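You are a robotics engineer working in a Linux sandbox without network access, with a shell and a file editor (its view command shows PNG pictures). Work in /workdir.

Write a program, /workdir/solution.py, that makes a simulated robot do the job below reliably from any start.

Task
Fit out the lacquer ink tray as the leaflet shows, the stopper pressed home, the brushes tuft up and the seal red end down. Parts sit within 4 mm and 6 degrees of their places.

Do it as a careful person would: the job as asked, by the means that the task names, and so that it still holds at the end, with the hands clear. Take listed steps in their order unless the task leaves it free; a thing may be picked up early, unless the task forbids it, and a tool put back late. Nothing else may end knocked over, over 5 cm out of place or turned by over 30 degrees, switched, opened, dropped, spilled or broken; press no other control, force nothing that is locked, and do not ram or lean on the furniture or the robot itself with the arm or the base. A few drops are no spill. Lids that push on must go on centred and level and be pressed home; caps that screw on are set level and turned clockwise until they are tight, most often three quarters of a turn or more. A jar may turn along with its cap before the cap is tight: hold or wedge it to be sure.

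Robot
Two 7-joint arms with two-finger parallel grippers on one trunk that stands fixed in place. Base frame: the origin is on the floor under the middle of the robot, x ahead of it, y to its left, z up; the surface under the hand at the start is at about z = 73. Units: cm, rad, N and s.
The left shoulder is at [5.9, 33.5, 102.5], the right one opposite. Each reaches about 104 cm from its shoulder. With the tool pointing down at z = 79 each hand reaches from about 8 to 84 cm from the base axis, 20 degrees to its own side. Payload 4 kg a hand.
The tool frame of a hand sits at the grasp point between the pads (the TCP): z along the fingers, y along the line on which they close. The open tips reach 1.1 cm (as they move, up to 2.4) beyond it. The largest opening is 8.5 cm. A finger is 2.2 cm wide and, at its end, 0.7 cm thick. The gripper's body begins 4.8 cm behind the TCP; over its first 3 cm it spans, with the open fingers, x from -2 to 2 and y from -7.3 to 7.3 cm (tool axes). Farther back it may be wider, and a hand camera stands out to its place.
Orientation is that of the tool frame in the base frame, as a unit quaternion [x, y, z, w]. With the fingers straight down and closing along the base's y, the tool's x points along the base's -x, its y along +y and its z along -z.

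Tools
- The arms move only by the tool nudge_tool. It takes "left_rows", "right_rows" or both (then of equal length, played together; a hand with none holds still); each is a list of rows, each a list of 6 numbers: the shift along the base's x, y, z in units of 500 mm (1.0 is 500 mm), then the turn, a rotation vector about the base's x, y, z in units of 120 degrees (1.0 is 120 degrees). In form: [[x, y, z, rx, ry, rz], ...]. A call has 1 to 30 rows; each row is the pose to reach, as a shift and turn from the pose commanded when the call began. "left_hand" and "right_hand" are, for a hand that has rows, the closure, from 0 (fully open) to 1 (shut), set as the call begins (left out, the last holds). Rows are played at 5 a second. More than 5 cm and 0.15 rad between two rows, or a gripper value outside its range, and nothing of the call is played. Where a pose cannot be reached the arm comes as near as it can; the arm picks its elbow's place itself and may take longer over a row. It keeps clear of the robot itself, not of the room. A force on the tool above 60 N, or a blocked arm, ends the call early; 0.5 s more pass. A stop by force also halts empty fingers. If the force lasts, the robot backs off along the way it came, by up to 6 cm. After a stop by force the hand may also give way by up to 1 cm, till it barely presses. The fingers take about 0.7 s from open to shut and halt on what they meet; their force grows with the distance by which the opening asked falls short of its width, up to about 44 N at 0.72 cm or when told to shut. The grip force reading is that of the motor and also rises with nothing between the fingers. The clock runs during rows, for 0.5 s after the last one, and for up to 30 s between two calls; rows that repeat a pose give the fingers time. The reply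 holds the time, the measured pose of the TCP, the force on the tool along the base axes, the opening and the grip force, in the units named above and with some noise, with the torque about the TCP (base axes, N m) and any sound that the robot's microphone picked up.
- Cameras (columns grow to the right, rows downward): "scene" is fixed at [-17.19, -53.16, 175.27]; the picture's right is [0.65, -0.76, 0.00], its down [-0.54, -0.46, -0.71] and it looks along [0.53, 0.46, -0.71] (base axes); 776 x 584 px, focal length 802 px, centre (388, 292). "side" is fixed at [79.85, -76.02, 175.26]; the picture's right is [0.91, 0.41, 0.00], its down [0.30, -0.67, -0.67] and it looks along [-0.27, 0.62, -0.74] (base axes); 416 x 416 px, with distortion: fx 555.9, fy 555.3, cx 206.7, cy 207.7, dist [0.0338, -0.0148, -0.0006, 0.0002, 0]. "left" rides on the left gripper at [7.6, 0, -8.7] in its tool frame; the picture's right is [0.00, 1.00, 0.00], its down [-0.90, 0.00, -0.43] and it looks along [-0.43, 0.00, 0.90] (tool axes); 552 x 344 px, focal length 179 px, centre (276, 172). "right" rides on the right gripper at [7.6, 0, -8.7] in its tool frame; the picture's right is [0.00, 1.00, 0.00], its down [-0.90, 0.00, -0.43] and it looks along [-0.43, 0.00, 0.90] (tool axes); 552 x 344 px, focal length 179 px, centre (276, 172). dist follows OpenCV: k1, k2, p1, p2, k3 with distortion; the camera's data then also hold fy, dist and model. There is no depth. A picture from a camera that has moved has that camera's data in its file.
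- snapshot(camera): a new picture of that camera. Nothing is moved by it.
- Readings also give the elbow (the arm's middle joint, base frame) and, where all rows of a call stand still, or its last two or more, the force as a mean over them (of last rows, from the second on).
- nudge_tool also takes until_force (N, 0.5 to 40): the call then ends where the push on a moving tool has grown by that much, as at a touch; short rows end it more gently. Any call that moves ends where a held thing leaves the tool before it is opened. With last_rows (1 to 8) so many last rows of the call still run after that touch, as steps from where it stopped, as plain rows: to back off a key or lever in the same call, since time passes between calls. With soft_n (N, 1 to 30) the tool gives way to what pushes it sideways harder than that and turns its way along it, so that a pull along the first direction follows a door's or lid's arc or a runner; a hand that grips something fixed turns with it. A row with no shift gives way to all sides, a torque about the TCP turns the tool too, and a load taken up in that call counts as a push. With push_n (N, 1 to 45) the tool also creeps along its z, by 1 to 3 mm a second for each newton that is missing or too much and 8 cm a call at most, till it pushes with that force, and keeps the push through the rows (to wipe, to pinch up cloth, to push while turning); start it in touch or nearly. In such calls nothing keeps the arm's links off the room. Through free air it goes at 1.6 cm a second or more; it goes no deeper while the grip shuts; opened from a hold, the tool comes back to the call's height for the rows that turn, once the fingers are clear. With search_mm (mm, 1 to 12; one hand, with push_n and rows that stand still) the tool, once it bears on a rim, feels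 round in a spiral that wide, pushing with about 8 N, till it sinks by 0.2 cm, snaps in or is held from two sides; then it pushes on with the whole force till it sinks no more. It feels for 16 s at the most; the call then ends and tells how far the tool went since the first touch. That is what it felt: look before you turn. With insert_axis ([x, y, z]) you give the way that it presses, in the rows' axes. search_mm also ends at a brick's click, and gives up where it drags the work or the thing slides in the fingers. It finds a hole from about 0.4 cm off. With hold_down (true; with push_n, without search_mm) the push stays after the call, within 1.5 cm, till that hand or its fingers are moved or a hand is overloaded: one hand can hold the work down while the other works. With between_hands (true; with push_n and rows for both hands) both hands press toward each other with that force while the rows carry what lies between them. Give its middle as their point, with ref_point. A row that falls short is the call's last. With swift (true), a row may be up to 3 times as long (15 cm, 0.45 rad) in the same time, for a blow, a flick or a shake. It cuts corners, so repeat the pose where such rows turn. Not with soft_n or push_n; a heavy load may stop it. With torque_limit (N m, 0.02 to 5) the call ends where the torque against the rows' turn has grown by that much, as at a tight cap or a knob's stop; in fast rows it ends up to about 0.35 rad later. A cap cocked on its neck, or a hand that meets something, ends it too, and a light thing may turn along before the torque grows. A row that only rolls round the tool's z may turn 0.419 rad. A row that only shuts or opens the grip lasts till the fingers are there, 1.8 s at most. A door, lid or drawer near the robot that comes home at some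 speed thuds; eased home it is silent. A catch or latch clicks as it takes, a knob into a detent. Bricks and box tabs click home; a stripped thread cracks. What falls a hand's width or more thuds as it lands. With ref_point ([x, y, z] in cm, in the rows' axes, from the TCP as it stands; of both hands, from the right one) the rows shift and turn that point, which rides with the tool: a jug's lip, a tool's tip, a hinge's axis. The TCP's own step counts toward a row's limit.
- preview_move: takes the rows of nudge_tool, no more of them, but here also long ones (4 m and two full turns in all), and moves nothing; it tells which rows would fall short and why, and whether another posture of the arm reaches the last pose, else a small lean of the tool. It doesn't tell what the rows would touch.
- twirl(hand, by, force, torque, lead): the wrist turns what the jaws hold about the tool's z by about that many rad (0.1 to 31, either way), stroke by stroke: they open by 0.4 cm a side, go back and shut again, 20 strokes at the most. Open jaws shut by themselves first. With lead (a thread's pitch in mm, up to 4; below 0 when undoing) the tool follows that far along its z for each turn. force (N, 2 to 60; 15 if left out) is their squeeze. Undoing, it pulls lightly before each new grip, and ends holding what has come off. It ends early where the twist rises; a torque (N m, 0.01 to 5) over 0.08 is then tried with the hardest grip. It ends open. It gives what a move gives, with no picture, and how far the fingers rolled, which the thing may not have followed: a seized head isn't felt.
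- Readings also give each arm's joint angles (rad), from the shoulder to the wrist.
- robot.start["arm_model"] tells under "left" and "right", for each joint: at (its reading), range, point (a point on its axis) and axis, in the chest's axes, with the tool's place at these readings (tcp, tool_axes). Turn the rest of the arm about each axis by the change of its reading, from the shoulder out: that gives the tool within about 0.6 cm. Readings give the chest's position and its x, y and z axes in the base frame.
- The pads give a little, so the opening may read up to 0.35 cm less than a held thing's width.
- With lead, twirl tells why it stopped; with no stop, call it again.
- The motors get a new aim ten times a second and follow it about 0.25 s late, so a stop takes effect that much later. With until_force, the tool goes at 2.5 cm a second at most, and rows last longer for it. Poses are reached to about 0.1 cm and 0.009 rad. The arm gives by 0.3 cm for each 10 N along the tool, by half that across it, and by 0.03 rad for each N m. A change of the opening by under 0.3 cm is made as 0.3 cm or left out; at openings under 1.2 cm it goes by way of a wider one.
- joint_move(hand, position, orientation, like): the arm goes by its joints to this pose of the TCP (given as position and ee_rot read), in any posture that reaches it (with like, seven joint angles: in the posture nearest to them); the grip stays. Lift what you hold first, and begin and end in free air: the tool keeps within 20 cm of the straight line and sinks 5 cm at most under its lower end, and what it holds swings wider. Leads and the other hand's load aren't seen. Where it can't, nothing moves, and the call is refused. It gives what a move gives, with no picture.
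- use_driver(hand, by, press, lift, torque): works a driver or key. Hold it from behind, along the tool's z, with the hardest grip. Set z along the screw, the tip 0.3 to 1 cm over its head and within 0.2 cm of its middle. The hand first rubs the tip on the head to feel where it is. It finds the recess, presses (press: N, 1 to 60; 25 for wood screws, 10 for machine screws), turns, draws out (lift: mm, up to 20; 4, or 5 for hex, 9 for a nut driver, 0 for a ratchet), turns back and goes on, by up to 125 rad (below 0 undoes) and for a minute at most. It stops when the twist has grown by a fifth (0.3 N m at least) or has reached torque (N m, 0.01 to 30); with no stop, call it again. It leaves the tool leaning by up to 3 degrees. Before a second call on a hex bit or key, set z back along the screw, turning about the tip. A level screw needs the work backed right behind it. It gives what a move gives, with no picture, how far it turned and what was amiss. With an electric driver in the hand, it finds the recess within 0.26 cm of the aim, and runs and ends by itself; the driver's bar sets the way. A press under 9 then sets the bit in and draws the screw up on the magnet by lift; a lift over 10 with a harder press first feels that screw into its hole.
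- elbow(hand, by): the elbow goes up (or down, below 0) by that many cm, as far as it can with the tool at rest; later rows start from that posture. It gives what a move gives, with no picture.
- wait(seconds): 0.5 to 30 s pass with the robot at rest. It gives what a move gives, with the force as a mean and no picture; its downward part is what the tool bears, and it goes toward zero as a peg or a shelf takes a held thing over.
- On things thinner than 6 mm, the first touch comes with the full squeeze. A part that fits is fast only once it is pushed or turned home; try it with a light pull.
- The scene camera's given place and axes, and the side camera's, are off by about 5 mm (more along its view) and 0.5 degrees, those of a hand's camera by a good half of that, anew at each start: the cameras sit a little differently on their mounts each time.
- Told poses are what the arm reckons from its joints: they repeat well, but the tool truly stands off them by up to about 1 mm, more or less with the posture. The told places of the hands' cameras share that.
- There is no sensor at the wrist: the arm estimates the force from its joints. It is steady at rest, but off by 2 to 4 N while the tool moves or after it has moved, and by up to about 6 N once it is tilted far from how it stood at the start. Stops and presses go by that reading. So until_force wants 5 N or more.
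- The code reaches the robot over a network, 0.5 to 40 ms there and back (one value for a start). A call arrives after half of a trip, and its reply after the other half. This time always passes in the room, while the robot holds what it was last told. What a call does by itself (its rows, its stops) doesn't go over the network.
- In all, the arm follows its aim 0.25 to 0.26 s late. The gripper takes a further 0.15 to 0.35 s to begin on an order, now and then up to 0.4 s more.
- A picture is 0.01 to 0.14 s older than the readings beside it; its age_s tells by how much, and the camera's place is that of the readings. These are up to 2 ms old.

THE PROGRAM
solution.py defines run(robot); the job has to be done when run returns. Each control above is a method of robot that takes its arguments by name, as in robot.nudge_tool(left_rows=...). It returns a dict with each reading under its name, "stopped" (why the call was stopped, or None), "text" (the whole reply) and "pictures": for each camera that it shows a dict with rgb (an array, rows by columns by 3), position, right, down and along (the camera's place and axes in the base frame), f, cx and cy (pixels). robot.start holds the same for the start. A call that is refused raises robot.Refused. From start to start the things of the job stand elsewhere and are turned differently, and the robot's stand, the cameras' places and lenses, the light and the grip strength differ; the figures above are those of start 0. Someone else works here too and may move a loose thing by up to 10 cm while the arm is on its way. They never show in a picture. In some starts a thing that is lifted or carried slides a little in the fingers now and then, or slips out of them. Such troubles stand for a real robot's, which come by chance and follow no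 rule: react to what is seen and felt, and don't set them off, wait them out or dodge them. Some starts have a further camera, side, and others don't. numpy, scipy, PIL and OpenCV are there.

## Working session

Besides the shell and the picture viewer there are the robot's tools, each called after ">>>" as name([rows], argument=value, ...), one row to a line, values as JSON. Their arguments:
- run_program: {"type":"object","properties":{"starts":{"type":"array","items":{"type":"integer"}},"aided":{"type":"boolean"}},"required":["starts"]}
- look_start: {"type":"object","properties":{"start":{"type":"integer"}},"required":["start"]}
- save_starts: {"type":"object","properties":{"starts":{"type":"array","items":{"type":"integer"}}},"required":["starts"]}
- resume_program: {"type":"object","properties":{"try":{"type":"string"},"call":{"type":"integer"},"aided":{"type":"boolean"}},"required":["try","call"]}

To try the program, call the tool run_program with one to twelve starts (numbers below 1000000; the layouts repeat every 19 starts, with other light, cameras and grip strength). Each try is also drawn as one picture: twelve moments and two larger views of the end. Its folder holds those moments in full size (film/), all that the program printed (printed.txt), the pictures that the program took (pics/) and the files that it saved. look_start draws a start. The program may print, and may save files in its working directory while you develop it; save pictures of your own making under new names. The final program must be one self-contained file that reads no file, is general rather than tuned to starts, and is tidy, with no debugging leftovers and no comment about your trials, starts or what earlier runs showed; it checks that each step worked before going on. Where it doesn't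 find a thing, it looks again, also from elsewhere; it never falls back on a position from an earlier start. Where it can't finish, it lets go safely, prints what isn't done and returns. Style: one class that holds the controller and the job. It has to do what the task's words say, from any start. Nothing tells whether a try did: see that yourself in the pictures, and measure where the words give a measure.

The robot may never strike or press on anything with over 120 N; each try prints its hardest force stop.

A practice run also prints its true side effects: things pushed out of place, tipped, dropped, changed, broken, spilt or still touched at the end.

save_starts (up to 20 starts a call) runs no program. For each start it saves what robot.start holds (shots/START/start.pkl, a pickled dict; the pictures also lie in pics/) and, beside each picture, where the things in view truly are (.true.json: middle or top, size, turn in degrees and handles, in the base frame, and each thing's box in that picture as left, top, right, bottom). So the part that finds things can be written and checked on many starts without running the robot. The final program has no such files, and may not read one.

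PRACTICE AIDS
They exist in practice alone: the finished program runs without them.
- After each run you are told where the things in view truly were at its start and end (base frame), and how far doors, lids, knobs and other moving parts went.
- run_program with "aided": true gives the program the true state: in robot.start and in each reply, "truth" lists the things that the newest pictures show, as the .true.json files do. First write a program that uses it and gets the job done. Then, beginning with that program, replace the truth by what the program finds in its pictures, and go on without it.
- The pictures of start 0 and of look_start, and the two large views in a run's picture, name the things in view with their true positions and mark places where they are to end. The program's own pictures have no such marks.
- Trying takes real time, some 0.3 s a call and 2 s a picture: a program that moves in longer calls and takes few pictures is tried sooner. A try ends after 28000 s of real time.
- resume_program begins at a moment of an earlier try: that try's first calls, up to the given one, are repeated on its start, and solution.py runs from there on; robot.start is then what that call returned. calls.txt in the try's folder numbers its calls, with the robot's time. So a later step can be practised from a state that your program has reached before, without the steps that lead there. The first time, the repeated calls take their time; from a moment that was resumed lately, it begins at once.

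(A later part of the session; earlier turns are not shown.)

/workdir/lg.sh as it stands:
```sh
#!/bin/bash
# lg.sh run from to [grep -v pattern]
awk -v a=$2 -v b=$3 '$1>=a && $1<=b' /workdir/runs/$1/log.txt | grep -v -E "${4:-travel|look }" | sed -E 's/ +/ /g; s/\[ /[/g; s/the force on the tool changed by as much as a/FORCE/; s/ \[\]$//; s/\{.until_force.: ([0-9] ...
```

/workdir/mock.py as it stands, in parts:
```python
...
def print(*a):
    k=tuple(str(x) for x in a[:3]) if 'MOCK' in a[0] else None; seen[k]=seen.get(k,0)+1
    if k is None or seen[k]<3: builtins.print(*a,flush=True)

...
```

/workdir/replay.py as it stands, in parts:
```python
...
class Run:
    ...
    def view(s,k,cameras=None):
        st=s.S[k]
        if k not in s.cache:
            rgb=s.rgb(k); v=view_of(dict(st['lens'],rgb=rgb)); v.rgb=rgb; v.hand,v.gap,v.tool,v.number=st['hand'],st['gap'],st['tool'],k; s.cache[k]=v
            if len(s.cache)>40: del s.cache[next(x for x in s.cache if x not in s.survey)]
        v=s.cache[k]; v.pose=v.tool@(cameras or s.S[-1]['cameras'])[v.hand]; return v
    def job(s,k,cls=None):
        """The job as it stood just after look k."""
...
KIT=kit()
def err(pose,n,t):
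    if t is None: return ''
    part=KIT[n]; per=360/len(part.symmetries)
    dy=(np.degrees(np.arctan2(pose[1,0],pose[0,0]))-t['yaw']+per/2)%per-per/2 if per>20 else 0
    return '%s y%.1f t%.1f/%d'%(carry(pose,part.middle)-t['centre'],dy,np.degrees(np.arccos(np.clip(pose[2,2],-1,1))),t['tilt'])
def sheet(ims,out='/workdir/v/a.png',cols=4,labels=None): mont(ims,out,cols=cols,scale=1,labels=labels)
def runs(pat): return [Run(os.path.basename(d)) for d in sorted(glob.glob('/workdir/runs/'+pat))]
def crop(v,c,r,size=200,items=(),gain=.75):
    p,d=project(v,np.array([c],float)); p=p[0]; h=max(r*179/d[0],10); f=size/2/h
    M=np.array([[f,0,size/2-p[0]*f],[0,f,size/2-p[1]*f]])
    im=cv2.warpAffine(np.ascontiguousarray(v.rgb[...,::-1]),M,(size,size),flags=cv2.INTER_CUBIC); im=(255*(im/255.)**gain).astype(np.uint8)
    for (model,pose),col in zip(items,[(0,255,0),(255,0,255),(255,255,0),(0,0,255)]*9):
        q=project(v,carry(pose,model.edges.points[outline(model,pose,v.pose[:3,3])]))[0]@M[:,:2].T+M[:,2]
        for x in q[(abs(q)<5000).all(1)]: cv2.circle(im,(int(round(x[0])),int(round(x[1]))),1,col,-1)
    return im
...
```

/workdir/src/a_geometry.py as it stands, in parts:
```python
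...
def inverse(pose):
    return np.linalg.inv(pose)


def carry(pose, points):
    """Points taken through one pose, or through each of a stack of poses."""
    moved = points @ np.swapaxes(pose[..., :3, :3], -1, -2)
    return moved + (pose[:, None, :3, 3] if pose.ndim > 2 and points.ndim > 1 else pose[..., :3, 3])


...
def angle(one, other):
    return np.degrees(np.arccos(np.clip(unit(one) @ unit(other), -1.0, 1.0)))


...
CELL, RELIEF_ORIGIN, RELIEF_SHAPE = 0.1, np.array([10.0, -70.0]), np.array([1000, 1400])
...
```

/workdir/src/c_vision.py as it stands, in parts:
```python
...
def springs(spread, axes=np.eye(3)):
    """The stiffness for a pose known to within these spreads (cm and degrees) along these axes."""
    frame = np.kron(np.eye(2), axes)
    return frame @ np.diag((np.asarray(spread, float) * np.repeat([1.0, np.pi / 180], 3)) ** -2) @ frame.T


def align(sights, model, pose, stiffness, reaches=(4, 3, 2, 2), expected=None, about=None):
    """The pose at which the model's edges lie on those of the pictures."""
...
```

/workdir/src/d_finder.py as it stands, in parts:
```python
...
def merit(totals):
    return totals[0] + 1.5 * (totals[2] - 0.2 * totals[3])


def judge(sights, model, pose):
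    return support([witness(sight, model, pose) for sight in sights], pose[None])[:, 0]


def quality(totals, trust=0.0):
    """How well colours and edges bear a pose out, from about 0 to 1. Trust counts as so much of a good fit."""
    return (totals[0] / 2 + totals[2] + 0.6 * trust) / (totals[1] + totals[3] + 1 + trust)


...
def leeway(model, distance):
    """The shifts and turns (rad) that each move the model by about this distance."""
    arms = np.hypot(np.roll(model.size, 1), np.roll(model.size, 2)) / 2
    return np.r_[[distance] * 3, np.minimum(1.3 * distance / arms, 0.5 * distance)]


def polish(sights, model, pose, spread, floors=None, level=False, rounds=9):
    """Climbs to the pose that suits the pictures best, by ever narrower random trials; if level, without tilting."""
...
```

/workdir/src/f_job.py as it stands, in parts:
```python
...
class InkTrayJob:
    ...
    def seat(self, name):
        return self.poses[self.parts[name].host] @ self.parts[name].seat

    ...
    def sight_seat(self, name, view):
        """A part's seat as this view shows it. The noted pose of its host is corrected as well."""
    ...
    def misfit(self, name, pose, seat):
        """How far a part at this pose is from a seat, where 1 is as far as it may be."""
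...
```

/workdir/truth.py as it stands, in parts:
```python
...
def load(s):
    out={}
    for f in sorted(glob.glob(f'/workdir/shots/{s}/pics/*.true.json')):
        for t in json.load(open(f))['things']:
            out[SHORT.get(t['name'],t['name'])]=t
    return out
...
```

```bash
cd /workdir; for r in 013_start20 013_start31; do t0=$(grep "attempt stopper" runs/$r/log.txt | head -1 | awk '{print $1}'); t1=$(grep "attempt ink stick" runs/$r/log.txt | head -1 | awk '{print $1}'); W=130 ./lg.sh $r $t0 $t1 "travel|look |resolve|track|attempt"; done; echo; W=150 ./lg.sh 013_start20 636 690 "travel|look |trim|nudge"; grep -h "load .*tilt" runs/01[01]*/log.txt | head -0
```

```text
 347 seat [0.58 0.54] [0.02 0.01 0. ] [0. -0. 0.02] err [0.03 0.01 0.11] yaw 0.0 tilt 0.0/0
 347 seated lid True [0.83 0.82] misfit 0.11 err [0.01 -0.06 0.13] yaw 0.0 tilt 0.3/0
 365 take stopper left cost 4.1 lean 49 gap 2.9000000000000004 grasp [-1.75 0. 3.35] [0.71 0. -0.71] err [-0.03 -0.03 0.04] yaw 0.
 365 trim 0.20 0 1 6 -4 2 2 6
 368 nudge l u8 [52.75 25.11 76.3 ] F [1.3, -3.5, 3.7] gap 2.89 0.5
 368 trim 0.14 0 -7 3 -7 1 1 4
 371 held 1.33 51.9 [0.9, -3.9, -1.3]
 376 load [] [0.03 -0.01 0.03] [-0. -0.55 0.01] err [0.02 -0.11 0.05] yaw 0.0 tilt 0.6/2
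 376 seat [0.71 0.72] [-0.06 -0.03 0.03] [0.12 -0.04 1.77] err [-0.13 -0.05 0.08] yaw -0.0 tilt 0.0/0
 378 trim 0.16 1 -6 -7 2 6 1 7
 378 load [] [0.03 0. 0.03] [-0.03 -1.33 0.02] err [-0.06 -0.01 0.02] yaw 0.0 tilt 0.5/2
 378 seat [0.69 0.7 ] [-0.01 0.01 0.02] [0.07 -0.03 0.71] err [-0.14 -0.04 0.08] yaw 0.7 tilt 0.0/0
 379 trim 0.06 2 3 1 -4 -1 -1 -3
 381 nudge l u6 [50.77 -0.54 80.8 ] F [-2.7, 1.9, 3.6] gap 1.33 52.2 the force on the tool changed by as much as w
 381 sunk to [-0.02 -0.02 0.14]
 384 seat [0.71 0.71] [-0.06 -0.05 0.03] [0.1 -0.04 0.29] err [-0.09 0.02 0.08] yaw 1.0 tilt 0.0/0
 384 seated stopper True [0.43 0.46] misfit 0.15 err [-0.12 -0.05 -0.06] yaw 0.0 tilt 0.1/0
 386 nudge l {} [51.64 0.96 83.6 ] F [-1.1, -1.4, -0.6] gap 0.0 41.2
 387 nudge l u9 [51.59 0.91 82.9 ] F [-1.0, -0.6, 1.1] gap 0.0 42.3
 387 trim 0.12 1 -1 4 2 5 4 -1
 388 nudge l u7 [51.58 1. 82.09] F [-0.2, -1.1, 2.8] gap 0.0 41.5 the force on the tool changed by as much as w
 390 nudge l {} [51.58 0.96 82.08] F [-0.5, -0.5, 5.6] gap 0.0 42.0
 391 nudge l {} [51.61 0.93 82.08] F [-1.2, -0.1, 8.7] gap 0.0 41.6
 392 nudge l {} [51.61 0.95 82.07] F [-0.9, -1.0, 11.4] gap 0.0 41.9
 393 nudge l {} [51.62 0.95 82.06] F [-1.6, -0.6, 14.4] gap 0.0 41.4
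 394 nudge l {} [51.61 0.95 82.06] F [-0.9, -0.5, 17.3] gap 0.0 41.7
 395 nudge l {} [51.64 0.95 82.05] F [-2.2, -0.4, 20.5] gap 0.0 41.3
 396 nudge l {} [51.63 0.97 82.04] F [-1.0, -0.7, 22.9] gap 0.0 42.0
 397 nudge l {} [51.61 0.99 82.05] F [-1.2, -1.2, 25.4] gap 0.0 42.3
 398 nudge l {} [51.6 0.98 82.04] F [-0.7, -0.6, 26.8] gap 0.0 42.0
 400 nudge l {} [51.6 0.95 81.96] F [-1.0, -0.4, 28.7] gap 0.0 41.6 [('heard', 'snap')]
 401 nudge l {} [51.61 0.95 81.95] F [-1.6, -0.4, 33.0] gap 0.0 41.6
 402 nudge l {} [51.22 1.32 84.44] F [-1.0, -2.8, 0.2] gap 0.0 41.4
 410 seat [0.68 0.74] [-0.18 0.39 0.08] [-0.09 0.01 5.43] err [0.04 0.1 0.08] yaw 6.4 tilt 0.0/0
 410 seated stopper True [0.54 0.56] misfit 0.36 err [0.04 0.12 0.06] yaw 0.0 tilt 0.2/0
 325 seat [0.64 0.55] [0.02 -0.02 -0. ] [-0.01 -0.02 -0.06] err [0.02 -0.03 0.05] yaw 0.0 tilt 0.0/0
 325 seated lid True [0.85 0.85] misfit 0.26 err [-0. 0.02 0.06] yaw 0.0 tilt 0.4/0
 341 take stopper left cost 3.5 lean 4 gap 3.98 grasp [1.43 -1.48 1.19] [-0.5 0.87 -0. ] err [0.05 -0. 0.03] yaw 0.0 tilt 94.0/94
 341 trim 0.20 0 5 -2 3 -3 5 1
 344 nudge l u8 [57.28 16.84 76.6 ] F [-0.4, -1.5, 0.4] gap 3.95 0.0
 344 trim 0.14 0 0 -6 3 0 -5 1
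 347 held 2.4 38.8 [0.1, -0.5, -1.7]
 347 !! set down stopper
 353 load [] [-0.02 -0.03 -0.01] [-0.05 -0.05 0.03] err [-0.05 0.03 0.03] yaw 0.0 tilt 93.7/93
 354 trim 0.30 1 4 -3 -6 -4 4 -1
 356 nudge l u6 [43.66 25.26 76.62] F [-1.0, -0.1, 0.0] gap 2.4 39.8
 372 take stopper left cost 3.6 lean 49 gap 2.9000000000000004 grasp [-1.75 0. 3.35] [0.71 0. -0.71] err [-0.03 0.05 0.06] yaw 0.0
 372 trim 0.20 0 -3 2 5 3 1 -6
 376 nudge l u8 [44.81 27.03 76.3 ] F [-1.0, -0.6, 0.8] gap 2.88 0.0
 376 trim 0.14 0 0 0 -5 4 -1 4
 378 held 1.32 39.7 [-1.0, 0.2, -2.4]
 383 load [] [-0.01 -0.02 -0. ] [0.06 0.03 -0.04] err [-0.04 -0.05 -0.04] yaw 0.0 tilt 0.3/3
 383 seat [0.64 0.66] [-0.04 0.16 0.03] [0.1 -0.04 0.32] err [-0.02 0.13 0.02] yaw 0.6 tilt 0.0/0
 384 trim 0.16 1 0 4 -2 -3 0 3
 384 load [] [-0.01 -0.03 -0. ] [0.08 -0.31 -0.05] err [0. -0.02 0.02] yaw 0.0 tilt 0.4/2
 384 seat [0.66 0.66] [-0.02 -0.05 0.04] [0.09 -0.07 -0.27] err [-0.03 0.09 0.02] yaw 0.4 tilt 0.0/0
 386 trim 0.06 3 5 -4 1 3 -2 6
 388 nudge l u6 [50.97 -0.27 80.69] F [0.2, -0.7, 0.5] gap 1.32 40.0 the force on the tool changed by as much as w
 388 sunk to [0.03 -0. 0.18]
 391 seat [0.64 0.64] [0.05 0.05 0.03] [0.11 -0.04 0.45] err [0.02 0.04 0.02] yaw 0.8 tilt 0.0/0
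 391 seated stopper True [0.51 0.51] misfit 0.35 err [0.08 0.14 -0.1 ] yaw 0.0 tilt 0.1/0
 394 nudge l {} [51.95 1.4 83.59] F [-1.0, 0.2, 0.2] gap 0.0 30.3
 394 nudge l u9 [51.94 1.47 82.87] F [-1.2, -1.4, 0.6] gap 0.0 31.0
 394 trim 0.12 1 3 -3 1 2 -3 4
 396 nudge l u7 [52.06 1.4 82.1 ] F [0.0, -0.4, 0.9] gap 0.0 29.8 the force on the tool changed by as much as w
 397 nudge l {} [52.07 1.39 82.09] F [-0.6, 0.1, 3.2] gap 0.0 29.8
 398 nudge l {} [52.08 1.4 82.08] F [-0.9, -0.2, 6.1] gap 0.0 29.8
 399 nudge l {} [52.1 1.39 82.08] F [-1.6, 0.2, 9.3] gap 0.0 30.1
 400 nudge l {} [52.08 1.4 82.07] F [-0.6, 0.1, 11.7] gap 0.0 29.7
 402 nudge l {} [52.09 1.39 82.06] F [-1.2, 0.5, 14.8] gap 0.0 30.1
 403 nudge l {} [52.11 1.37 82.05] F [-2.1, 1.2, 18.0] gap 0.0 30.1
 404 nudge l {} [52.07 1.41 81.97] F [-1.9, -0.5, 19.7] gap 0.0 29.6 [('heard', 'snap')]
 405 nudge l {} [52.09 1.39 81.96] F [-2.8, 0.1, 22.9] gap 0.0 30.4
 407 nudge l {} [51.81 1.62 84.97] F [0.1, -0.6, -1.6] gap 0.0 30.4
 415 seat [0.77 0.78] [-0.13 -0.01 0.07] [-0.02 0.01 -0.46] err [-0.01 0.04 0.02] yaw 0.4 tilt 0.0/0
 415 seated stopper True [0.63 0.63] misfit 0.30 err [-0.01 0.13 0.01] yaw 0.0 tilt 0.1/0

 636 seat [0.51 0.52] [-0. -0.08 -0.01] [-0.03 -0.05 -0.13] err [-0.04 -0.14 -0.02] yaw -0.2 tilt 0.0/0
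 636 seated inkstone True [0.83 0.81] misfit 0.18 err [-0.1 -0.06 0.04] yaw -0.2 tilt 0.2/0
 636 === attempt lid
 641 seat [0.58 0.62] [-0.05 0.16 0. ] [-0.11 -0.15 -11.31] err [0.05 0.04 0.11] yaw 0.0 tilt 0.0/0
 641 seated lid True [0.89 0.88] misfit 0.18 err [-0.01 -0.06 0.14] yaw 0.0 tilt 0.4/0
 641 === attempt dropper
 645 seat [0.57 0.57] [0.02 0.08 0.01] [-0.06 0. 0.01] err [-0.02 -0.06 -0.02] yaw -0.2 tilt 0.0/0
 645 seated dropper False [0.74 0.81] misfit 1.15 err [0.11 0.05 0.08] yaw 6.3 tilt 0.0/0
 645 !! unseated dropper
 646 track dropper True [0.81 0.83 0.81 0.83] err [0.05 -0.03 0.11] yaw -2.6 tilt 0.0/0
 646 resolve dropper False err [-0.02 0.11 0.11] yaw -126.6 tilt 0.0/0
 646 !! twin wrong dropper False 126
 653 track dropper True [0.7 0.69 0.7 0.69] err [0.04 -0.03 0.12] yaw -2.6 tilt 0.0/0
 653 resolve dropper False err [0.04 -0.03 0.12] yaw -2.6 tilt 0.0/0
 663 track dropper True [0.82 0.81 0.81 0.81] err [0.04 -0.03 0.1 ] yaw -1.7 tilt 0.0/0
 663 resolve dropper True err [0.04 -0.03 0.1 ] yaw -1.7 tilt 0.0/0
 663 seat [0.67 0.67] [-0.04 -0. 0.01] [-0.05 0.02 -0.09] err [-0.06 -0.06 -0.02] yaw -0.3 tilt 0.0/0
 663 seated dropper False [0.76 0.79] misfit 1.06 err [0.04 -0.03 0.1 ] yaw -1.7 tilt 0.0/0
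 663 !! unseated dropper
 668 track dropper True [0.78 0.8 0.82 0.8 ] err [0.03 -0.02 0.11] yaw -1.6 tilt 0.0/0
 668 resolve dropper True err [0.03 -0.02 0.11] yaw -1.6 tilt 0.0/0
 668 take dropper right cost 2.3 lean 15 gap 3.2 grasp [-0.18 -0.11 5.28] [0.22 0.13 -0.97] err [0.03 -0.02 0.11] yaw -1.6 tilt 0.0/0
 676 held 1.48 52.0 [0.7, -0.7, -2.3]
 677 load [] [-0.02 -0. -0.03] [-0. -1.83 -0. ] err [0.02 -0.04 0.07] yaw -5.4 tilt 1.8/0
 677 seat [0.67 0.67] [0.01 -0.01 0.01] [0. -0. 0.16] err [-0.05 -0.08 -0.02] yaw -0.2 tilt 0.0/0
 679 load [] [-0.03 -0.01 -0.05] [-0. -1.41 -0. ] err [0.06 -0.1 0.06] yaw -6.0 tilt 0.5/2
 679 seat [0.61 0.61] [0. -0.03 0.01] [-0.07 0.06 -0.13] err [-0.05 -0.09 -0.02] yaw -0.3 tilt 0.0/0
 685 sunk to [-0.08 0.04 0.1 ]
 688 seat [0.65 0.65] [-0. -0.01 -0. ] [-0.02 -0.01 0.02] err [-0.05 -0.11 -0.02] yaw -0.3 tilt 0.0/0
 688 seated dropper True [0.83 0.81] misfit 0.61 err [-0.02 -0.1 0.08] yaw -2.6 tilt 0.1/0
 688 === attempt stopper
 690 seat [0.76 0.76] [0.02 0.12 0.06] [-0.08 -0. -0.26] err [-0. 0.02 0.08] yaw -2.9 tilt 0.0/0
 690 seated stopper True [0.56 0.56] misfit 0.35 err [0.12 0.13 0.08] yaw 0.0 tilt 0.2/0
 690 === attempt ink stick
```

```bash
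cd /workdir; cat replay.py; cat src/d_finder.py
```

```text
from dev import *
class Run:
    def __init__(s,name):
        s.name=name; s.dir='/workdir/runs/'+name; s.S=pickle.load(open(s.dir+'/states.pkl','rb'))
        s.files=[f for f in sorted(glob.glob(s.dir+'/pics/*.png'),key=lambda f:int(os.path.basename(f).split('_')[0])) if not os.path.basename(f).startswith('000')]
        assert len(s.files)==len(s.S),(len(s.files),len(s.S)); s.cache={}
        s.survey=[st['number'] for k,st in enumerate(s.S[:-1]) if k<24 and (st['tag']=='overlook' and not st['name'] or st['tag']=='correct_camera' and s.S[k+1]['tag']!='correct_camera')]
    def rgb(s,k): return cv2.imread(s.files[k])[...,::-1]
    def view(s,k,cameras=None):
        st=s.S[k]
        if k not in s.cache:
            rgb=s.rgb(k); v=view_of(dict(st['lens'],rgb=rgb)); v.rgb=rgb; v.hand,v.gap,v.tool,v.number=st['hand'],st['gap'],st['tool'],k; s.cache[k]=v
            if len(s.cache)>40: del s.cache[next(x for x in s.cache if x not in s.survey)]
        v=s.cache[k]; v.pose=v.tool@(cameras or s.S[-1]['cameras'])[v.hand]; return v
    def job(s,k,cls=None):
        """The job as it stood just after look k."""
        st=s.S[k]; j=(cls or InkTrayJob).__new__(cls or InkTrayJob); j.parts=KIT; j.cameras=dict(st['cameras']); j.board_colours=dict(st['colours'])
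        j.poses,j.since,j.done,j.missing=dict(st['poses']),dict(st['since']),set(st['done']),set(); j.staged=set(); j.count=k+1
        j.hand,j.held,j.hold,j.grasp,j.width=st['hand'],st['held'],st['hold'],st['grasp'],st['width']
        j.reading={}
        for h in SIDE:
            last=[x for x in s.S[:k+1] if x['hand']==h][-1]
            j.reading.update({h+'_position':last['tool'][:3,3],h+'_ee_rot':Rotation.from_matrix(last['tool'][:3,:3]).as_quat(),h+'_finger_gap':last['gap'],h+'_joint angles':last['joints']})
        j.lay_board(st['board']); j.survey_views=[s.view(x) for x in s.survey if x<=k]
        j.views=[s.view(x) for x in [x for x in range(k+1) if not s.S[x]['held']][-10:]]
        for a,b in st.get('more',{}).items(): setattr(j,a,b)
        return j
    def index(s,name=None,tag=None): return [k for k,st in enumerate(s.S) if name in (None,st['name']) and tag in (None,st['tag'])]
KIT=kit()
def err(pose,n,t):
    if t is None: return ''
    part=KIT[n]; per=360/len(part.symmetries)
    dy=(np.degrees(np.arctan2(pose[1,0],pose[0,0]))-t['yaw']+per/2)%per-per/2 if per>20 else 0
    return '%s y%.1f t%.1f/%d'%(carry(pose,part.middle)-t['centre'],dy,np.degrees(np.arccos(np.clip(pose[2,2],-1,1))),t['tilt'])
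def sheet(ims,out='/workdir/v/a.png',cols=4,labels=None): mont(ims,out,cols=cols,scale=1,labels=labels)
def runs(pat): return [Run(os.path.basename(d)) for d in sorted(glob.glob('/workdir/runs/'+pat))]
def crop(v,c,r,size=200,items=(),gain=.75):
    p,d=project(v,np.array([c],float)); p=p[0]; h=max(r*179/d[0],10); f=size/2/h
    M=np.array([[f,0,size/2-p[0]*f],[0,f,size/2-p[1]*f]])
    im=cv2.warpAffine(np.ascontiguousarray(v.rgb[...,::-1]),M,(size,size),flags=cv2.INTER_CUBIC); im=(255*(im/255.)**gain).astype(np.uint8)
    for (model,pose),col in zip(items,[(0,255,0),(255,0,255),(255,255,0),(0,0,255)]*9):
        q=project(v,carry(pose,model.edges.points[outline(model,pose,v.pose[:3,3])]))[0]@M[:,:2].T+M[:,2]
        for x in q[(abs(q)<5000).all(1)]: cv2.circle(im,(int(round(x[0])),int(round(x[1]))),1,col,-1)
    return im
def fixed_twin(pose,n,t):
    c=[pose@w for w in (np.eye(4),*KIT[n].twins)]
    return min(c,key=lambda p:np.linalg.norm(difference(p,turn('z',t['yaw']))[3:]))
def rectify(v,pose,xs,ys,z,s=24):
    g=np.stack(np.meshgrid(np.arange(*xs,1/s),np.arange(ys[1],ys[0],-1/s),[z]),-1)[:,:,0]
    return sample(np.ascontiguousarray(v.rgb[...,::-1]),project(v,g,pose)[0],cv2.INTER_CUBIC)
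def truepose(n,t,az=90):
    p=turn('z',t['yaw']+az)@turn('x',t['tilt'] if t['tilt']>2 else 0)@turn('z',-az)
    return shift(*(np.array(t['centre'])-carry(p,KIT[n].middle)))@p
def surveyed(r,upto):
    k=r.survey[-1]; j=r.job(k); P=r.S[k+1]['poses']; T=r.S[k+1]['truth']; j.poses={'tray':P['tray']}; j.cameras=r.S[k+1]['cameras']; j.lay_board(P['tray'])
    for n in list(KIT)[1:list(KIT).index(upto)]: j.poses[n]=P[n]; j.since[n]=0
    return j,T


def likelihood(features, material):
    """The logarithm of how well each colour fits the material."""
    mean, spread = np.split(np.array(COLOURS[material]), 2)
    red, yellow = unit(mean[1:])
    whiten = np.array([[1, 0, 0], [0, red, yellow], [0, -yellow, red]]) / spread[:, None]
    scores = cv2.transform(features, np.c_[whiten, -whiten @ mean] / 2)
    return -3.5 * cv2.log(cv2.transform(scores * scores, np.ones((1, 4)))) - np.float32(np.log(spread.prod()))


def lighting(view, expected, usual):
    """The colour that the light gives the board at each pixel, told from the bare board and table nearby."""
    means = np.float32([colour[:3] for colour in COLOURS.values()])
    colours = view.colours[::4, ::4] - means[expected[::2, ::2]] + means[1]
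    field = np.broadcast_to(np.float32(usual), colours.shape)
    for tolerance, reach in ((2.0, 40), (1.0, 9)):
        misfit = (((colours - field) / (0.4, 0.04, 0.05) / tolerance) ** 2).sum(2, keepdims=True)
        weight = np.float32(np.isin(expected[::2, ::2, None], (1, 2)) / (1 + misfit) ** 2)
        sums = cv2.GaussianBlur(np.dstack([weight * (colours - field), weight]), (0, 0), reach)
        field = field + sums[..., :3] / (sums[..., 3:] + 0.04)
    return cv2.resize(field, view.shape[::-1])


def sight_of(view, layers, model, board_colour):
    """What a view tells about a model, given the rendered layers of everything else.

    It has the depth that covers each pixel, the same with the borders of other things covered too, and for
    each of the model's materials how much better it explains each pixel than what is expected there.
    """
    depths = np.stack([depth for depth, _ in layers])
    expected = np.take_along_axis(np.stack([material for _, material in layers]), depths.argmin(0)[None], 0)[0]
    cover = cv2.erode(depths.min(0), np.ones((3, 3))) + 0.3
    cover[[0, -1]] = cover[:, [0, -1]] = 0
    borders = cv2.morphologyEx(expected, cv2.MORPH_GRADIENT, np.ones((3, 3))) > 0
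    paper, table = (np.uint8(expected == MATERIALS.index(material)) for material in ("paper", "table"))
    borders |= cv2.dilate(paper, np.ones((7, 7))) & cv2.dilate(table, np.ones((7, 7))) > 0
    if view.features is None:
        view.features = view.colours - lighting(view, expected, board_colour) + np.float32(COLOURS["board"][:3])
        view.best = np.max([likelihood(view.features, material) for material in MATERIALS], 0)
    background, regions, evidence = view.best - 2, {}, {}
    for index in np.unique(expected):
        region = cv2.resize(np.uint8(expected == index), view.shape[::-1], interpolation=cv2.INTER_NEAREST)
        region = regions[MATERIALS[index]] = cv2.dilate(region, np.ones((3, 3))) > 0
        known = likelihood(view.features[region][None], MATERIALS[index])[0] if index else view.best[region] - 0.5
        background[region] = np.maximum(background[region], known)
    for index in np.unique(model.faces.materials):
        evidence[index] = np.clip(likelihood(view.features, MATERIALS[index]) - background, -2, 2)
        for material in set(regions).intersection(LOOK_ALIKES.get(MATERIALS[index], ())):
            evidence[index][regions[material]] = np.minimum(evidence[index][regions[material]], 0.4)
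    return SimpleNamespace(view=view, cover=cover, edge_cover=np.where(borders, 0, cover), evidence=evidence,
                           expected=expected)


def exposed(model, pose, eye):
    """Which of the model's face points can be seen from this place."""
    eye = carry(inverse(pose), eye)
    rays = model.faces.points - eye
    shown = (rays * model.faces.normals).sum(1) < 0
    if len(model.solids) > 1:
        shown[shown] = np.min([strike(solid, eye, rays[shown])[0] for solid in model.solids], 0) > 0.995
    return shown


def witness(sight, model, pose):
    """The face and edge points that a view can tell about, for poses near this one."""
    eye = sight.view.pose[:3, 3]
    faces, edges = exposed(model, pose, eye), outline(model, pose, eye)
    distance = np.linalg.norm(carry(pose, model.middle) - eye)
    return SimpleNamespace(sight=sight, distance=distance, weight=20 / max(distance, 12),
                           points=model.faces.points[faces], normals=model.faces.normals[faces],
                           materials=model.faces.materials[faces], area=model.faces.area,
                           edges=model.edges.points[edges], along=model.edges.along[edges],
                           lengths=model.edges.length[edges])


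def bearings(eyes, points, directions):
    """How far each point is from each eye, and the cosine between its direction and the way there."""
    ranges = np.sqrt((eyes ** 2).sum(1)[:, None] - 2 * eyes @ points.T + (points ** 2).sum(1))
    return ranges, (eyes @ directions.T - (points * directions).sum(1)) / ranges


def support(witnesses, poses):
    """For each pose: the colour evidence and its area, and the length of edges found and looked for.

    Areas and lengths count as large as they appear, so a pose gains nothing by filling the same pixels otherwise.
    """
    totals = np.zeros((4, len(poses)))
    for each in witnesses:
        view, cover = each.sight.view, each.sight.cover
        eyes = carry(inverse(poses), view.pose[:3, 3])
        if len(each.points):
            pixels, depths = project(view, each.points, poses)
            ranges, cosines = bearings(eyes, each.points, each.normals)
            area = each.weight * each.area * (each.distance / ranges) ** 2 * np.maximum(cosines, 0)
            area *= unhidden(cover, pixels, depths)
            for index in np.unique(each.materials):
                pick = each.materials == index
                totals[0] += (sample(each.sight.evidence[index], pixels[:, pick]) * area[:, pick]).sum(1)
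            totals[1] += area.sum(1)
        if len(each.edges):
            pixels, depths = project(view, each.edges, poses)
            run = project(view, each.edges + 0.03 * each.along, poses)[0] - pixels
            tensor, (x, y) = sample(view.tensor, pixels), np.moveaxis(unit(run), -1, 0)
            across = tensor[..., 0] * y * y + tensor[..., 1] * x * x - 2 * tensor[..., 2] * x * y
            along = tensor[..., 0] + tensor[..., 1] - across
            ranges, cosines = bearings(eyes, each.edges, each.along)
            length = each.weight * each.lengths * each.distance / ranges * np.sqrt(1.0001 - cosines ** 2)
            length *= unhidden(each.sight.edge_cover, pixels, depths)
            totals[2] += (length * across / (across + 3 * along + EDGE_CONTRAST ** 2)).sum(1)
            totals[3] += length.sum(1)
    return totals


def merit(totals):
    return totals[0] + 1.5 * (totals[2] - 0.2 * totals[3])


def judge(sights, model, pose):
    return support([witness(sight, model, pose) for sight in sights], pose[None])[:, 0]


def quality(totals, trust=0.0):
    """How well colours and edges bear a pose out, from about 0 to 1. Trust counts as so much of a good fit."""
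    return (totals[0] / 2 + totals[2] + 0.6 * trust) / (totals[1] + totals[3] + 1 + trust)


def borne_out(totals):
    """Whether a pose fits well, or at least its edges do where the colours say little."""
    return quality(totals) > SEEN or quality(totals) > 0.15 and totals[2] > 0.65 * totals[3] + 1.5


def legibility(sight, sign, pose):
    """How well a view shows a mark at this pose: up to 1 where it does, and below 0 where it should but doesn't."""
    def fine(values):
        return unit((values - cv2.GaussianBlur(values, (0, 0), 3.5)).ravel())

    view, matches = sight.view, []
    for x, y in itertools.product(np.linspace(-0.12, 0.12, 5), repeat=2):
        pixels, depths = project(view, sign.points, pose @ shift(x, y))
        if unhidden(sight.cover, pixels, depths).mean() < 0.9 or angle(view.pose[:3, 3] - pose[:3, 3], pose[:3, 2]) > 72:
            return 0.0
        matches.append(fine(sample(view.colours, pixels) @ sign.colour) @ fine(sign.pattern))
    return max(matches) - 0.25


def likeliest(sights, part, pose):
    """The best of a pose and its twins, and whether it is clearly better than those unlike it."""
    if not part.twins:
        return pose, True
    rivals = pose @ np.array([np.eye(4), *part.twins])
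    scores = np.array([sum(10 * legibility(sight, part.mark, rival) for sight in sights) if part.mark
                       else merit(judge(sights, part.detail, rival)) for rival in rivals])
    best = rivals[scores.argmax()]
    unlike = [np.linalg.norm(difference(best, rival)[3:]) > 0.25 for rival in rivals]
    return best, scores.max() - scores[unlike].max() > 3.0


def clearest(sights, model, pose, count):
    """The sights that show most of the model."""
    def shown(sight):
        pixels, depths = project(sight.view, model.edges.points, pose)
        return (unhidden(sight.cover, pixels, depths) / depths).sum()

    return sorted(sights, key=shown, reverse=True)[:count]


def rested(model, poses, floors):
    """The poses raised or lowered until they bear on what is under them."""
    points = carry(poses, np.vstack([model.edges.points[::2], model.faces.points[::3]]))
    poses = poses.copy()
    poses[:, 2, 3] += np.clip(0, -headroom(floors[0], points), -headroom(floors[1], points))
    return poses


def leeway(model, distance):
    """The shifts and turns (rad) that each move the model by about this distance."""
    arms = np.hypot(np.roll(model.size, 1), np.roll(model.size, 2)) / 2
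    return np.r_[[distance] * 3, np.minimum(1.3 * distance / arms, 0.5 * distance)]


def polish(sights, model, pose, spread, floors=None, level=False, rounds=9):
    """Climbs to the pose that suits the pictures best, by ever narrower random trials; if level, without tilting."""
    random, root, middle = np.random.default_rng(0), np.diag(spread), shift(*model.middle)
    for count in range(rounds):
        if count % 3 == 0:
            witnesses = [witness(sight, model, pose) for sight in sights]
        steps = random.standard_normal((90, 6)) @ root.T
        steps[0] = 0
        if level:
            steps[:, 3:] = np.outer(steps[:, 3:] @ pose[2, :3], pose[2, :3])
        trials = pose @ middle @ rigid(steps) @ inverse(middle)
        if floors is not None:
            trials = rested(model, trials, floors)
            steps[:, :3] = (inverse(pose @ middle) @ trials @ middle)[:, :3, 3]
        elite = steps[np.argsort(-merit(support(witnesses, trials)))[:14]]
        root = np.linalg.cholesky(0.7 * elite.T @ elite / len(elite) + 0.12 * root @ root.T)
        pose = pose @ middle @ rigid(elite.mean(0)) @ inverse(middle)
    return pose


def settle(sights, model, pose, reach, floors):
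    """Fits a pose that is known to within the reach, level on its support unless the pictures speak against that."""
    free = polish(sights, model, pose, leeway(model, reach), floors)
    level = max((polish(sights, model, levelled(model, each), leeway(model, reach), floors, True, 6) for each in (pose, free)),
                key=lambda each: merit(judge(sights, model, each)))
    gaps = [headroom(floor, carry(level, model.edges.points)) for floor in floors]
    level = align(sights, model, shift(z=-min(gaps, key=abs)) @ level, springs([0.3, 0.3, 0.03, 0.1, 0.1, 4]), (3, 2, 2))
    free = align(sights, model, free, springs([0.2] * 3 + [3] * 3), (3, 2, 2))
    tilted, even = (judge(sights, model, each) for each in (free, level))
    margin = (0.12 if gaps[0] - gaps[1] < 0.1 else 0.03) * (tilted[1] + tilted[3]) + len(sights)
    return free if merit(tilted) > merit(even) + margin else level


def apart(model, one, other):
    """How far the model's outside moves from one pose to the other."""
    return max(clearance(carry(inverse(b) @ a, model.corners), model.solids).max() for a, b in ((one, other), (other, one)))


def laid(model, attitude):
    """The attitude moved so that the model lies on the origin."""
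    return shift(*-carry(attitude, model.middle)[:2], -carry(attitude, model.corners)[:, 2].min()) @ attitude


def chart(sights, material, points):
    """How strongly the views speak for the material at each of these points; where none shows it, they don't."""
    total, weight = -1.0, 1.0
    for sight in sights:
        pixels, depths = project(sight.view, points)
        share = unhidden(sight.cover, pixels, depths - 1) * 20 / np.maximum(depths, 12)
        total, weight = total + share * sample(sight.evidence[material], pixels), weight + share
    return np.float32(np.maximum(total / weight, -0.7))


def around(point, depth, width):
    """The area that reaches this far from a point along the base's x and y."""
    return (point[0] - depth, point[0] + depth), (point[1] - width, point[1] + width)


def seeds(sights, model, attitudes, ground, area, count):
    """The likeliest places for a part that lies on the ground in one of these attitudes."""
    pitch = 0.4
    grid = np.stack(np.meshgrid(*(np.arange(low, high, pitch) for low, high in area), [0.0], indexing="ij"), -1)[:, :, 0]
    grid[..., 2] = heights(ground, grid)
    charts, scores = {}, []
    for attitude in attitudes:
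        points = carry(attitude, model.faces.points - 0.1 * model.faces.normals)
        weights = np.clip(model.faces.normals @ attitude[2, :3] + 0.25, 0, 1)
        keys = np.c_[np.round(points[:, 2] / 1.2).astype(int), model.faces.materials]
        reach, total = int(np.abs(points[:, :2]).max() / pitch) + 1, 0
        for level, index in np.unique(keys[weights > 0], axis=0):
            if (level, index) not in charts:
                charts[level, index] = chart(sights, index, grid + (0, 0, 1.2 * level))
            kernel, pick = np.zeros((2 * reach + 1,) * 2, np.float32), (keys == (level, index)).all(1)
            np.add.at(kernel, tuple(np.round(points[pick, :2] / pitch).astype(int).T + reach), weights[pick])
            total = total + cv2.filter2D(charts[level, index], -1, kernel, borderType=cv2.BORDER_REPLICATE)
        scores.append(total)
    chosen, best, peaks = np.argmax(scores, 0), np.max(scores, 0), []
    best[abs(grid[..., 2] - TABLE_HEIGHT) > 10] = -np.inf
    for _ in range(count):
        peak = np.unravel_index(best.argmax(), best.shape)
        peaks.append(shift(*grid[peak]) @ attitudes[chosen[peak]])
        near = abs(carry(inverse(peaks[-1]), grid) - model.middle) < model.size / 2 + 1.0
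        best[near.all(-1)] = -np.inf
    return peaks


def levelled(model, pose):
    """The pose turned about the model's middle into the nearest attitude in which it can lie."""
    ups = np.array([(attitude @ twin)[2, :3] for attitude in model.attitudes for twin in (np.eye(4), *model.twins)])
    if len(model.symmetries) > 4:
        bearing = np.degrees(np.arctan2(pose[2, 1], pose[2, 0]))
        ups = carry(turn("z", bearing), np.c_[np.hypot(ups[:, 0], ups[:, 1]), 0 * ups[:, 2], ups[:, 2]])
    else:
        ups = carry(model.symmetries, ups).reshape(-1, 3)
    up = pose[:3, :3] @ ups[(ups @ pose[2, :3]).argmax()]
    lean = unit(np.cross(up, (0, 0, 1))) * np.arccos(min(up[2], 1.0))
    return stepped(pose, np.r_[0, 0, 0, lean], carry(pose, model.middle))


def squared(model, pose):
    """The pose of a round model spun about its axis so that its y is level; other poses stay as they are."""
    if len(model.symmetries) <= 4:
        return pose
    if pose[2, 2] > 0.999:
        return pose @ turn("z", -np.degrees(np.arctan2(pose[1, 0], pose[0, 0])))
    return pose @ turn("z", np.degrees(np.arctan2(pose[2, 1], pose[2, 0])))


def calibrate(sights, model, guess):
    """The pose of a level thing and the error of a camera's mount that best explain that camera's views."""
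    stiffness = np.zeros((12, 12))
    stiffness[:6, :6], stiffness[6:, 6:] = springs([3, 3, 0.03, 0.01, 0.01, 3]), springs([0.3] * 6)
    scale, matrices, offsets = np.sqrt(springs([0.06, 0.06, 0.06, 0.3, 0.3, 0.12])), [], []
    for sight in sights:
        seen = polish([sight], model, guess, np.array([0.5, 0.5, 0.3, 0.01, 0.01, 0.01]))
        seen = align([sight], model, seen, springs([0.5] * 3 + [1.0] * 3), (3, 2, 2))
        axes, arm = sight.view.pose[:3, :3], guess[:3, 3] - sight.view.pose[:3, 3]
        matrices.append(scale @ np.c_[np.eye(6), -np.block([[axes, np.cross(axes.T, arm).T], [0 * axes, axes]])])
        offsets.append(scale @ difference(guess, seen))
    step = robust_step(np.vstack(matrices), np.concatenate(offsets), 1.0, stiffness, np.zeros(12), 6.0)
    return stepped(guess, step[:6]), rigid(step[6:])
```

```bash
cd /workdir; ./py - <<'E'
from replay import *
ims=[];labs=[]
for r in ('013_start23','013_start20','013_start31'):
    R=Run(r)
    for k,s in enumerate(R.S):
        if s['name']=='black brush' and not s['held'] and s['poses']['black brush'][2,2]>0.9 and abs(s['poses']['black brush'][2,3]-75.3)<0.7 and np.linalg.norm((s['poses']['black brush']-s['poses']['stand']@KIT['black brush'].seat)[:2,3])<1:
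            v=R.view(k); p=s['poses']['black brush']
            ims.append(crop(v,carry(p,KIT['black brush'].middle),11,300,[(KIT['black brush'],p)][:0])); labs.append('%s %d %s %.0f'%(r[-2:],k,s['tag'],s['t']))
print(labs); sheet(ims[:12],labels=labs[:12])
# dropper pinch yaw and yaw error in hand
for R in runs('0[01][0-9]_start*'):
    try:
        ks=[k for k,s in enumerate(R.S) if s['held']=='dropper']
        if ks:
            k=ks[0]; s=R.S[k]; g=inverse(s['grasp']); p=R.S[k-1]
            print(R.name,'pinch yaw %.0f lean %.0f'%(np.degrees(np.arctan2(g[1,1],g[0,1]))%180-90,angle(g[:3,2],np.array([0,0,-1.]))),'w',s['gap'],'|',err(R.S[k]['poses']['dropper'],'dropper',s['truth'].get('dropper')))
    except Exception as e: pass
E
```

```text
['23 90 move 580', '23 107 peek 694', '23 108 peek 695', '23 109 approach 712', '23 112 move 736', '23 113 peek 741', '20 87 move 554', '20 88 peek 558', '20 113 peek 716', '31 101 peek 657', '31 102 peek 658']Traceback (most recent call last):
  File "<stdin>", line 11, in <module>
  File "/workdir/replay.py", line 36, in runs
    def runs(pat): return [Run(os.path.basename(d)) for d in sorted(glob.glob('/workdir/runs/'+pat))]
                           ~~~^^^^^^^^^^^^^^^^^^^^^
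  File "/workdir/replay.py", line 4, in __init__
    s.name=name; s.dir='/workdir/runs/'+name; s.S=pickle.load(open(s.dir+'/states.pkl','rb'))
                                                              ~~~~^^^^^^^^^^^^^^^^^^^^^^^^^^
FileNotFoundError: [Errno 2] No such file or directory: '/workdir/runs/002_start1/states.pkl'
```

View /workdir/v/a.png

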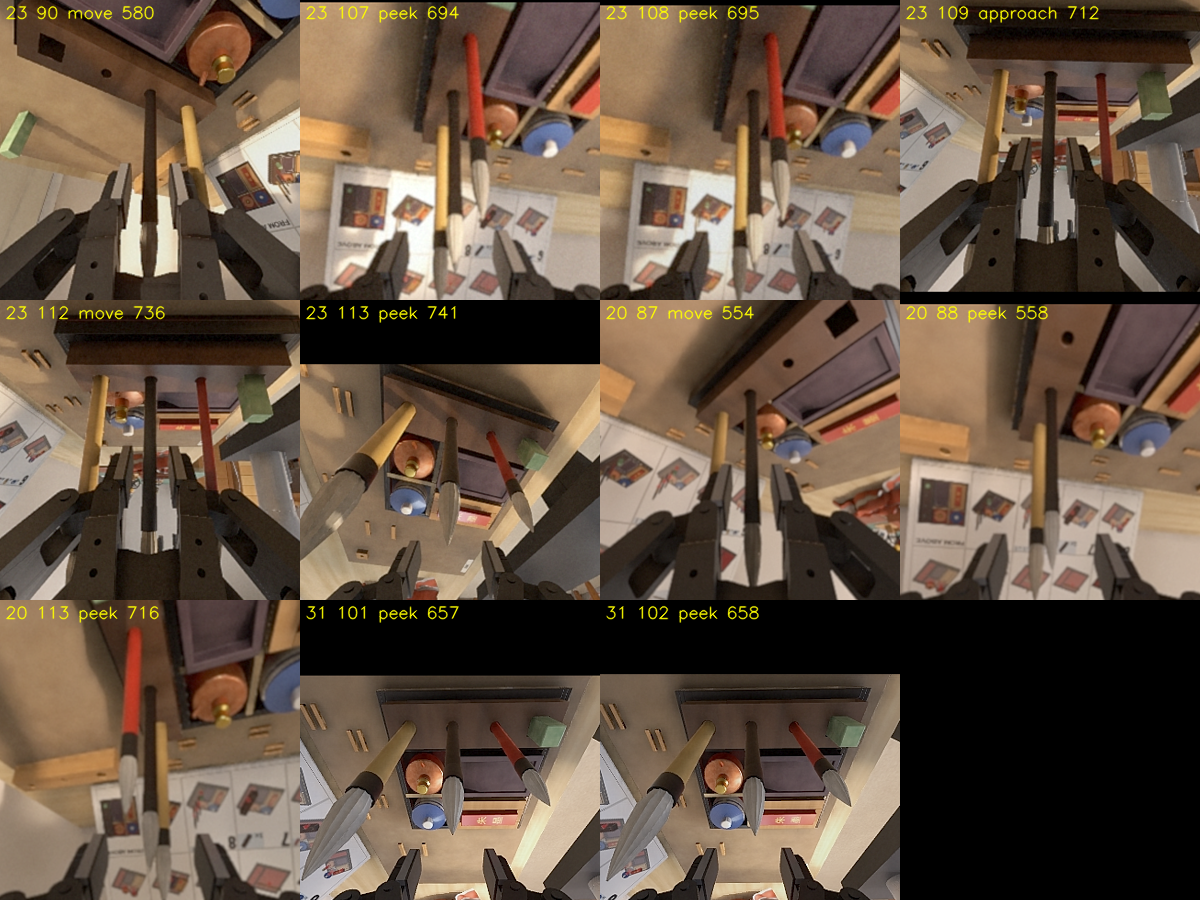

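```bash
cd /workdir; cat > t_seated.py <<'E'
from replay import *
import sys
for R in [Run(os.path.basename(os.path.dirname(d))) for p in sys.argv[1].split() for d in sorted(glob.glob('/workdir/runs/'+p+'/states.pkl'))]:
  for k,s in enumerate(R.S):
    n=s['name']
    if not n or s['held'] or s['tag'] not in('move','peek') or n not in s['truth']: continue
    j=R.job(k); part=KIT[n]
    if j.misfit(n,j.poses[n],j.seat(n))>4: continue
    v=R.view(k)
    try: seat=j.sight_seat(n,v)
    except RuntimeError: print(R.name,k,n,'host lost'); continue
    sights,floors=j.sights(n,[v]),(np.full(RELIEF_SHAPE,seat[2,3],np.float32),j.floors(n)[1])
    loose=polish(sights,part,seat,leeway(part,0.4),floors)
    rivals=[align(sights,part,seat,springs([0.2,0.2,0.04,0.5,0.5,5.0]),(3,2,2)),align(sights,part,loose,springs([0.2]*3+[3]*3),(2,2))]
    T=[judge(sights,part,r) for r in rivals]; f=[quality(t) for t in T]; m=[j.misfit(n,r,seat) for r in rivals]
    if f[0]<.35 or m[0]>.5 or (f[1]>f[0]+.04 and m[1]>.6): print(R.name[2:],k,s['tag'],n,np.round(f,2),'mis',np.round(m,2),'size %.0f'%(T[0][1]+T[0][3]),'dmerit %.1f'%(merit(T[1])-merit(T[0])),err(rivals[0],n,s['truth'][n]),flush=True)
E
(./py t_seated.py '013* 012*' > /tmp/o1 2>&1 &) ; ./py t_seated.py '011* 010*' > /tmp/o2 2>&1; sleep 5; cat /tmp/o1 /tmp/o2
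./py - <<'E'
from replay import *
for d in sorted(glob.glob('/workdir/runs/0*/states.pkl')):
    try:
        S=pickle.load(open(d,'rb')); ks=[k for k,s in enumerate(S) if s['held']=='dropper']
        for k in [k for k in ks if k-1 not in ks]:
            s=S[k]; g=inverse(s['grasp'])
            print(d.split('/')[3],'pinch yaw %.0f lean %.0f'%(np.degrees(np.arctan2(g[1,1],g[0,1]))%180-90,angle(g[:3,2],np.array([0,0,-1.]))),'w',s['gap'],'|',err(s['poses']['dropper'],'dropper',s['truth'].get('dropper')))
    except Exception as e: pass
E
```

```text
3_start20 87 move black brush [0.52 0.59] mis [0.84 2.74] size 40 dmerit 9.4 [ 0.14  0.08 -0.01] y0.0 t0.0/0
3_start20 93 move red brush [0.72 0.73] mis [0.81 1.08] size 40 dmerit 1.0 [ 0.29 -0.39 -0.01] y0.0 t0.3/0
3_start20 102 peek dropper [0.74 0.81] mis [0.58 1.41] size 45 dmerit 10.2 [ 0.2  -0.26  0.06] y0.5 t0.1/0
3_start20 103 peek dropper [0.73 0.81] mis [0.57 1.41] size 45 dmerit 10.5 [ 0.21 -0.24  0.06] y0.8 t0.0/0
3_start20 105 peek dropper [0.77 0.79] mis [1.07 1.51] size 46 dmerit 4.3 [ 0.16 -0.05  0.08] y6.1 t0.3/0
3_start20 109 move dropper [0.83 0.81] mis [0.61 0.56] size 47 dmerit -0.5 [-0.02 -0.1   0.08] y-2.6 t0.1/0
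3_start20 112 peek bamboo brush [0.44 0.48] mis [0.46 3.45] size 60 dmerit 3.3 [-0.02 -0.06  0.  ] y0.0 t0.1/0
3_start23 90 move black brush [0.59 0.54] mis [0.57 2.  ] size 54 dmerit -9.8 [ 0.07 -0.27 -0.06] y0.0 t0.0/0
3_start23 103 peek dropper [0.59 0.77] mis [0.4  0.69] size 51 dmerit 13.0 [0.14 0.32 0.08] y-0.7 t0.2/0
3_start23 107 peek black brush [0.33 0.43] mis [0.53 2.67] size 39 dmerit 8.3 [ 0.05  0.05 -0.02] y0.0 t0.2/0
3_start23 108 peek black brush [0.36 0.36] mis [0.53 2.3 ] size 40 dmerit 0.0 [ 0.    0.03 -0.04] y0.0 t0.2/0
3_start23 112 move black brush [0.48 0.58] mis [0.43 3.38] size 41 dmerit 7.0 [ 0.02  0.11 -0.08] y0.0 t0.2/0
3_start23 113 peek black brush [0.3  0.32] mis [0.24 2.49] size 50 dmerit 1.7 [-0.04 -0.   -0.04] y0.0 t0.2/0
3_start23 115 peek seal [0.55 0.74] mis [0.17 0.79] size 19 dmerit 5.5 [-0.15 -0.04  0.02] y0.6 t0.0/0
3_start31 89 move red brush [0.82 0.78] mis [0.57 0.16] size 51 dmerit -12.7 [ 0.11 -0.19 -0.05] y0.0 t0.3/0
3_start31 101 peek black brush [0.58 0.66] mis [0.25 0.95] size 33 dmerit 7.5 [ 0.03  0.01 -0.09] y0.0 t0.3/0
1_start19 107 peek black brush [0.62 0.64] mis [0.6  2.57] size 59 dmerit 2.7 [ 0.04  0.05 -0.05] y0.0 t0.3/0
1_start20 73 peek lid [0.87 0.89] mis [0.51 0.42] size 58 dmerit 2.7 [-0.03 -0.11  0.13] y0.0 t0.2/0
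1_start20 78 peek stopper [0.53 0.6 ] mis [0.22 1.11] size 21 dmerit 1.4 [ 0.12 -0.06  0.13] y0.0 t0.2/0
1_start21 52 peek lid [0.69 0.87] mis [0.09 0.61] size 56 dmerit 18.6 [0.08 0.19 0.1 ] y0.0 t0.2/0
1_start21 98 peek black brush [-0.24 -0.17] mis [0.16 8.98] size 49 dmerit 28.0 [-2.8   3.05  6.04] y0.0 t0.1/64
1_start23 111 peek stand [0.62 0.86] mis [0.07 2.69] size 176 dmerit 94.2 [-0.18 -0.07 -1.  ] y-0.4 t0.2/7
1_start31 107 peek bamboo brush [0.63 0.69] mis [0.57 0.61] size 62 dmerit 17.8 [-0.04 -0.23 -0.16] y0.0 t0.5/1
011_start19 pinch yaw 0 lean 0 w 1.61 | [ 0.01 -0.06  0.01] y-0.6 t0.2/0
011_start20 pinch yaw 30 lean 0 w 1.56 | [-0.    0.04  0.06] y4.8 t0.3/1
011_start21 pinch yaw 0 lean 0 w 1.6 | [-0.05 -0.06  0.05] y-1.2 t0.1/0
011_start23 pinch yaw 0 lean 0 w 1.61 | [-0.07  0.07 -0.01] y-1.6 t0.4/0
011_start26 pinch yaw 30 lean 15 w 1.48 | [-0.04 -0.04 -0.06] y-7.0 t0.3/0
011_start31 pinch yaw 30 lean 0 w 1.48 | [-0.03  0.08  0.08] y-7.2 t0.2/1
013_start20 pinch yaw 0 lean 0 w 1.61 | [-0.02 -0.05  0.07] y-0.8 t0.0/0
013_start20 pinch yaw 30 lean 15 w 1.48 | [-0.02  0.03  0.04] y-5.4 t0.1/0
013_start23 pinch yaw 0 lean 0 w 1.61 | [-0.07 -0.02 -0.02] y0.5 t0.3/1
013_start31 pinch yaw 0 lean 0 w 1.6 | [-0.01  0.03  0.02] y0.2 t0.4/1
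```

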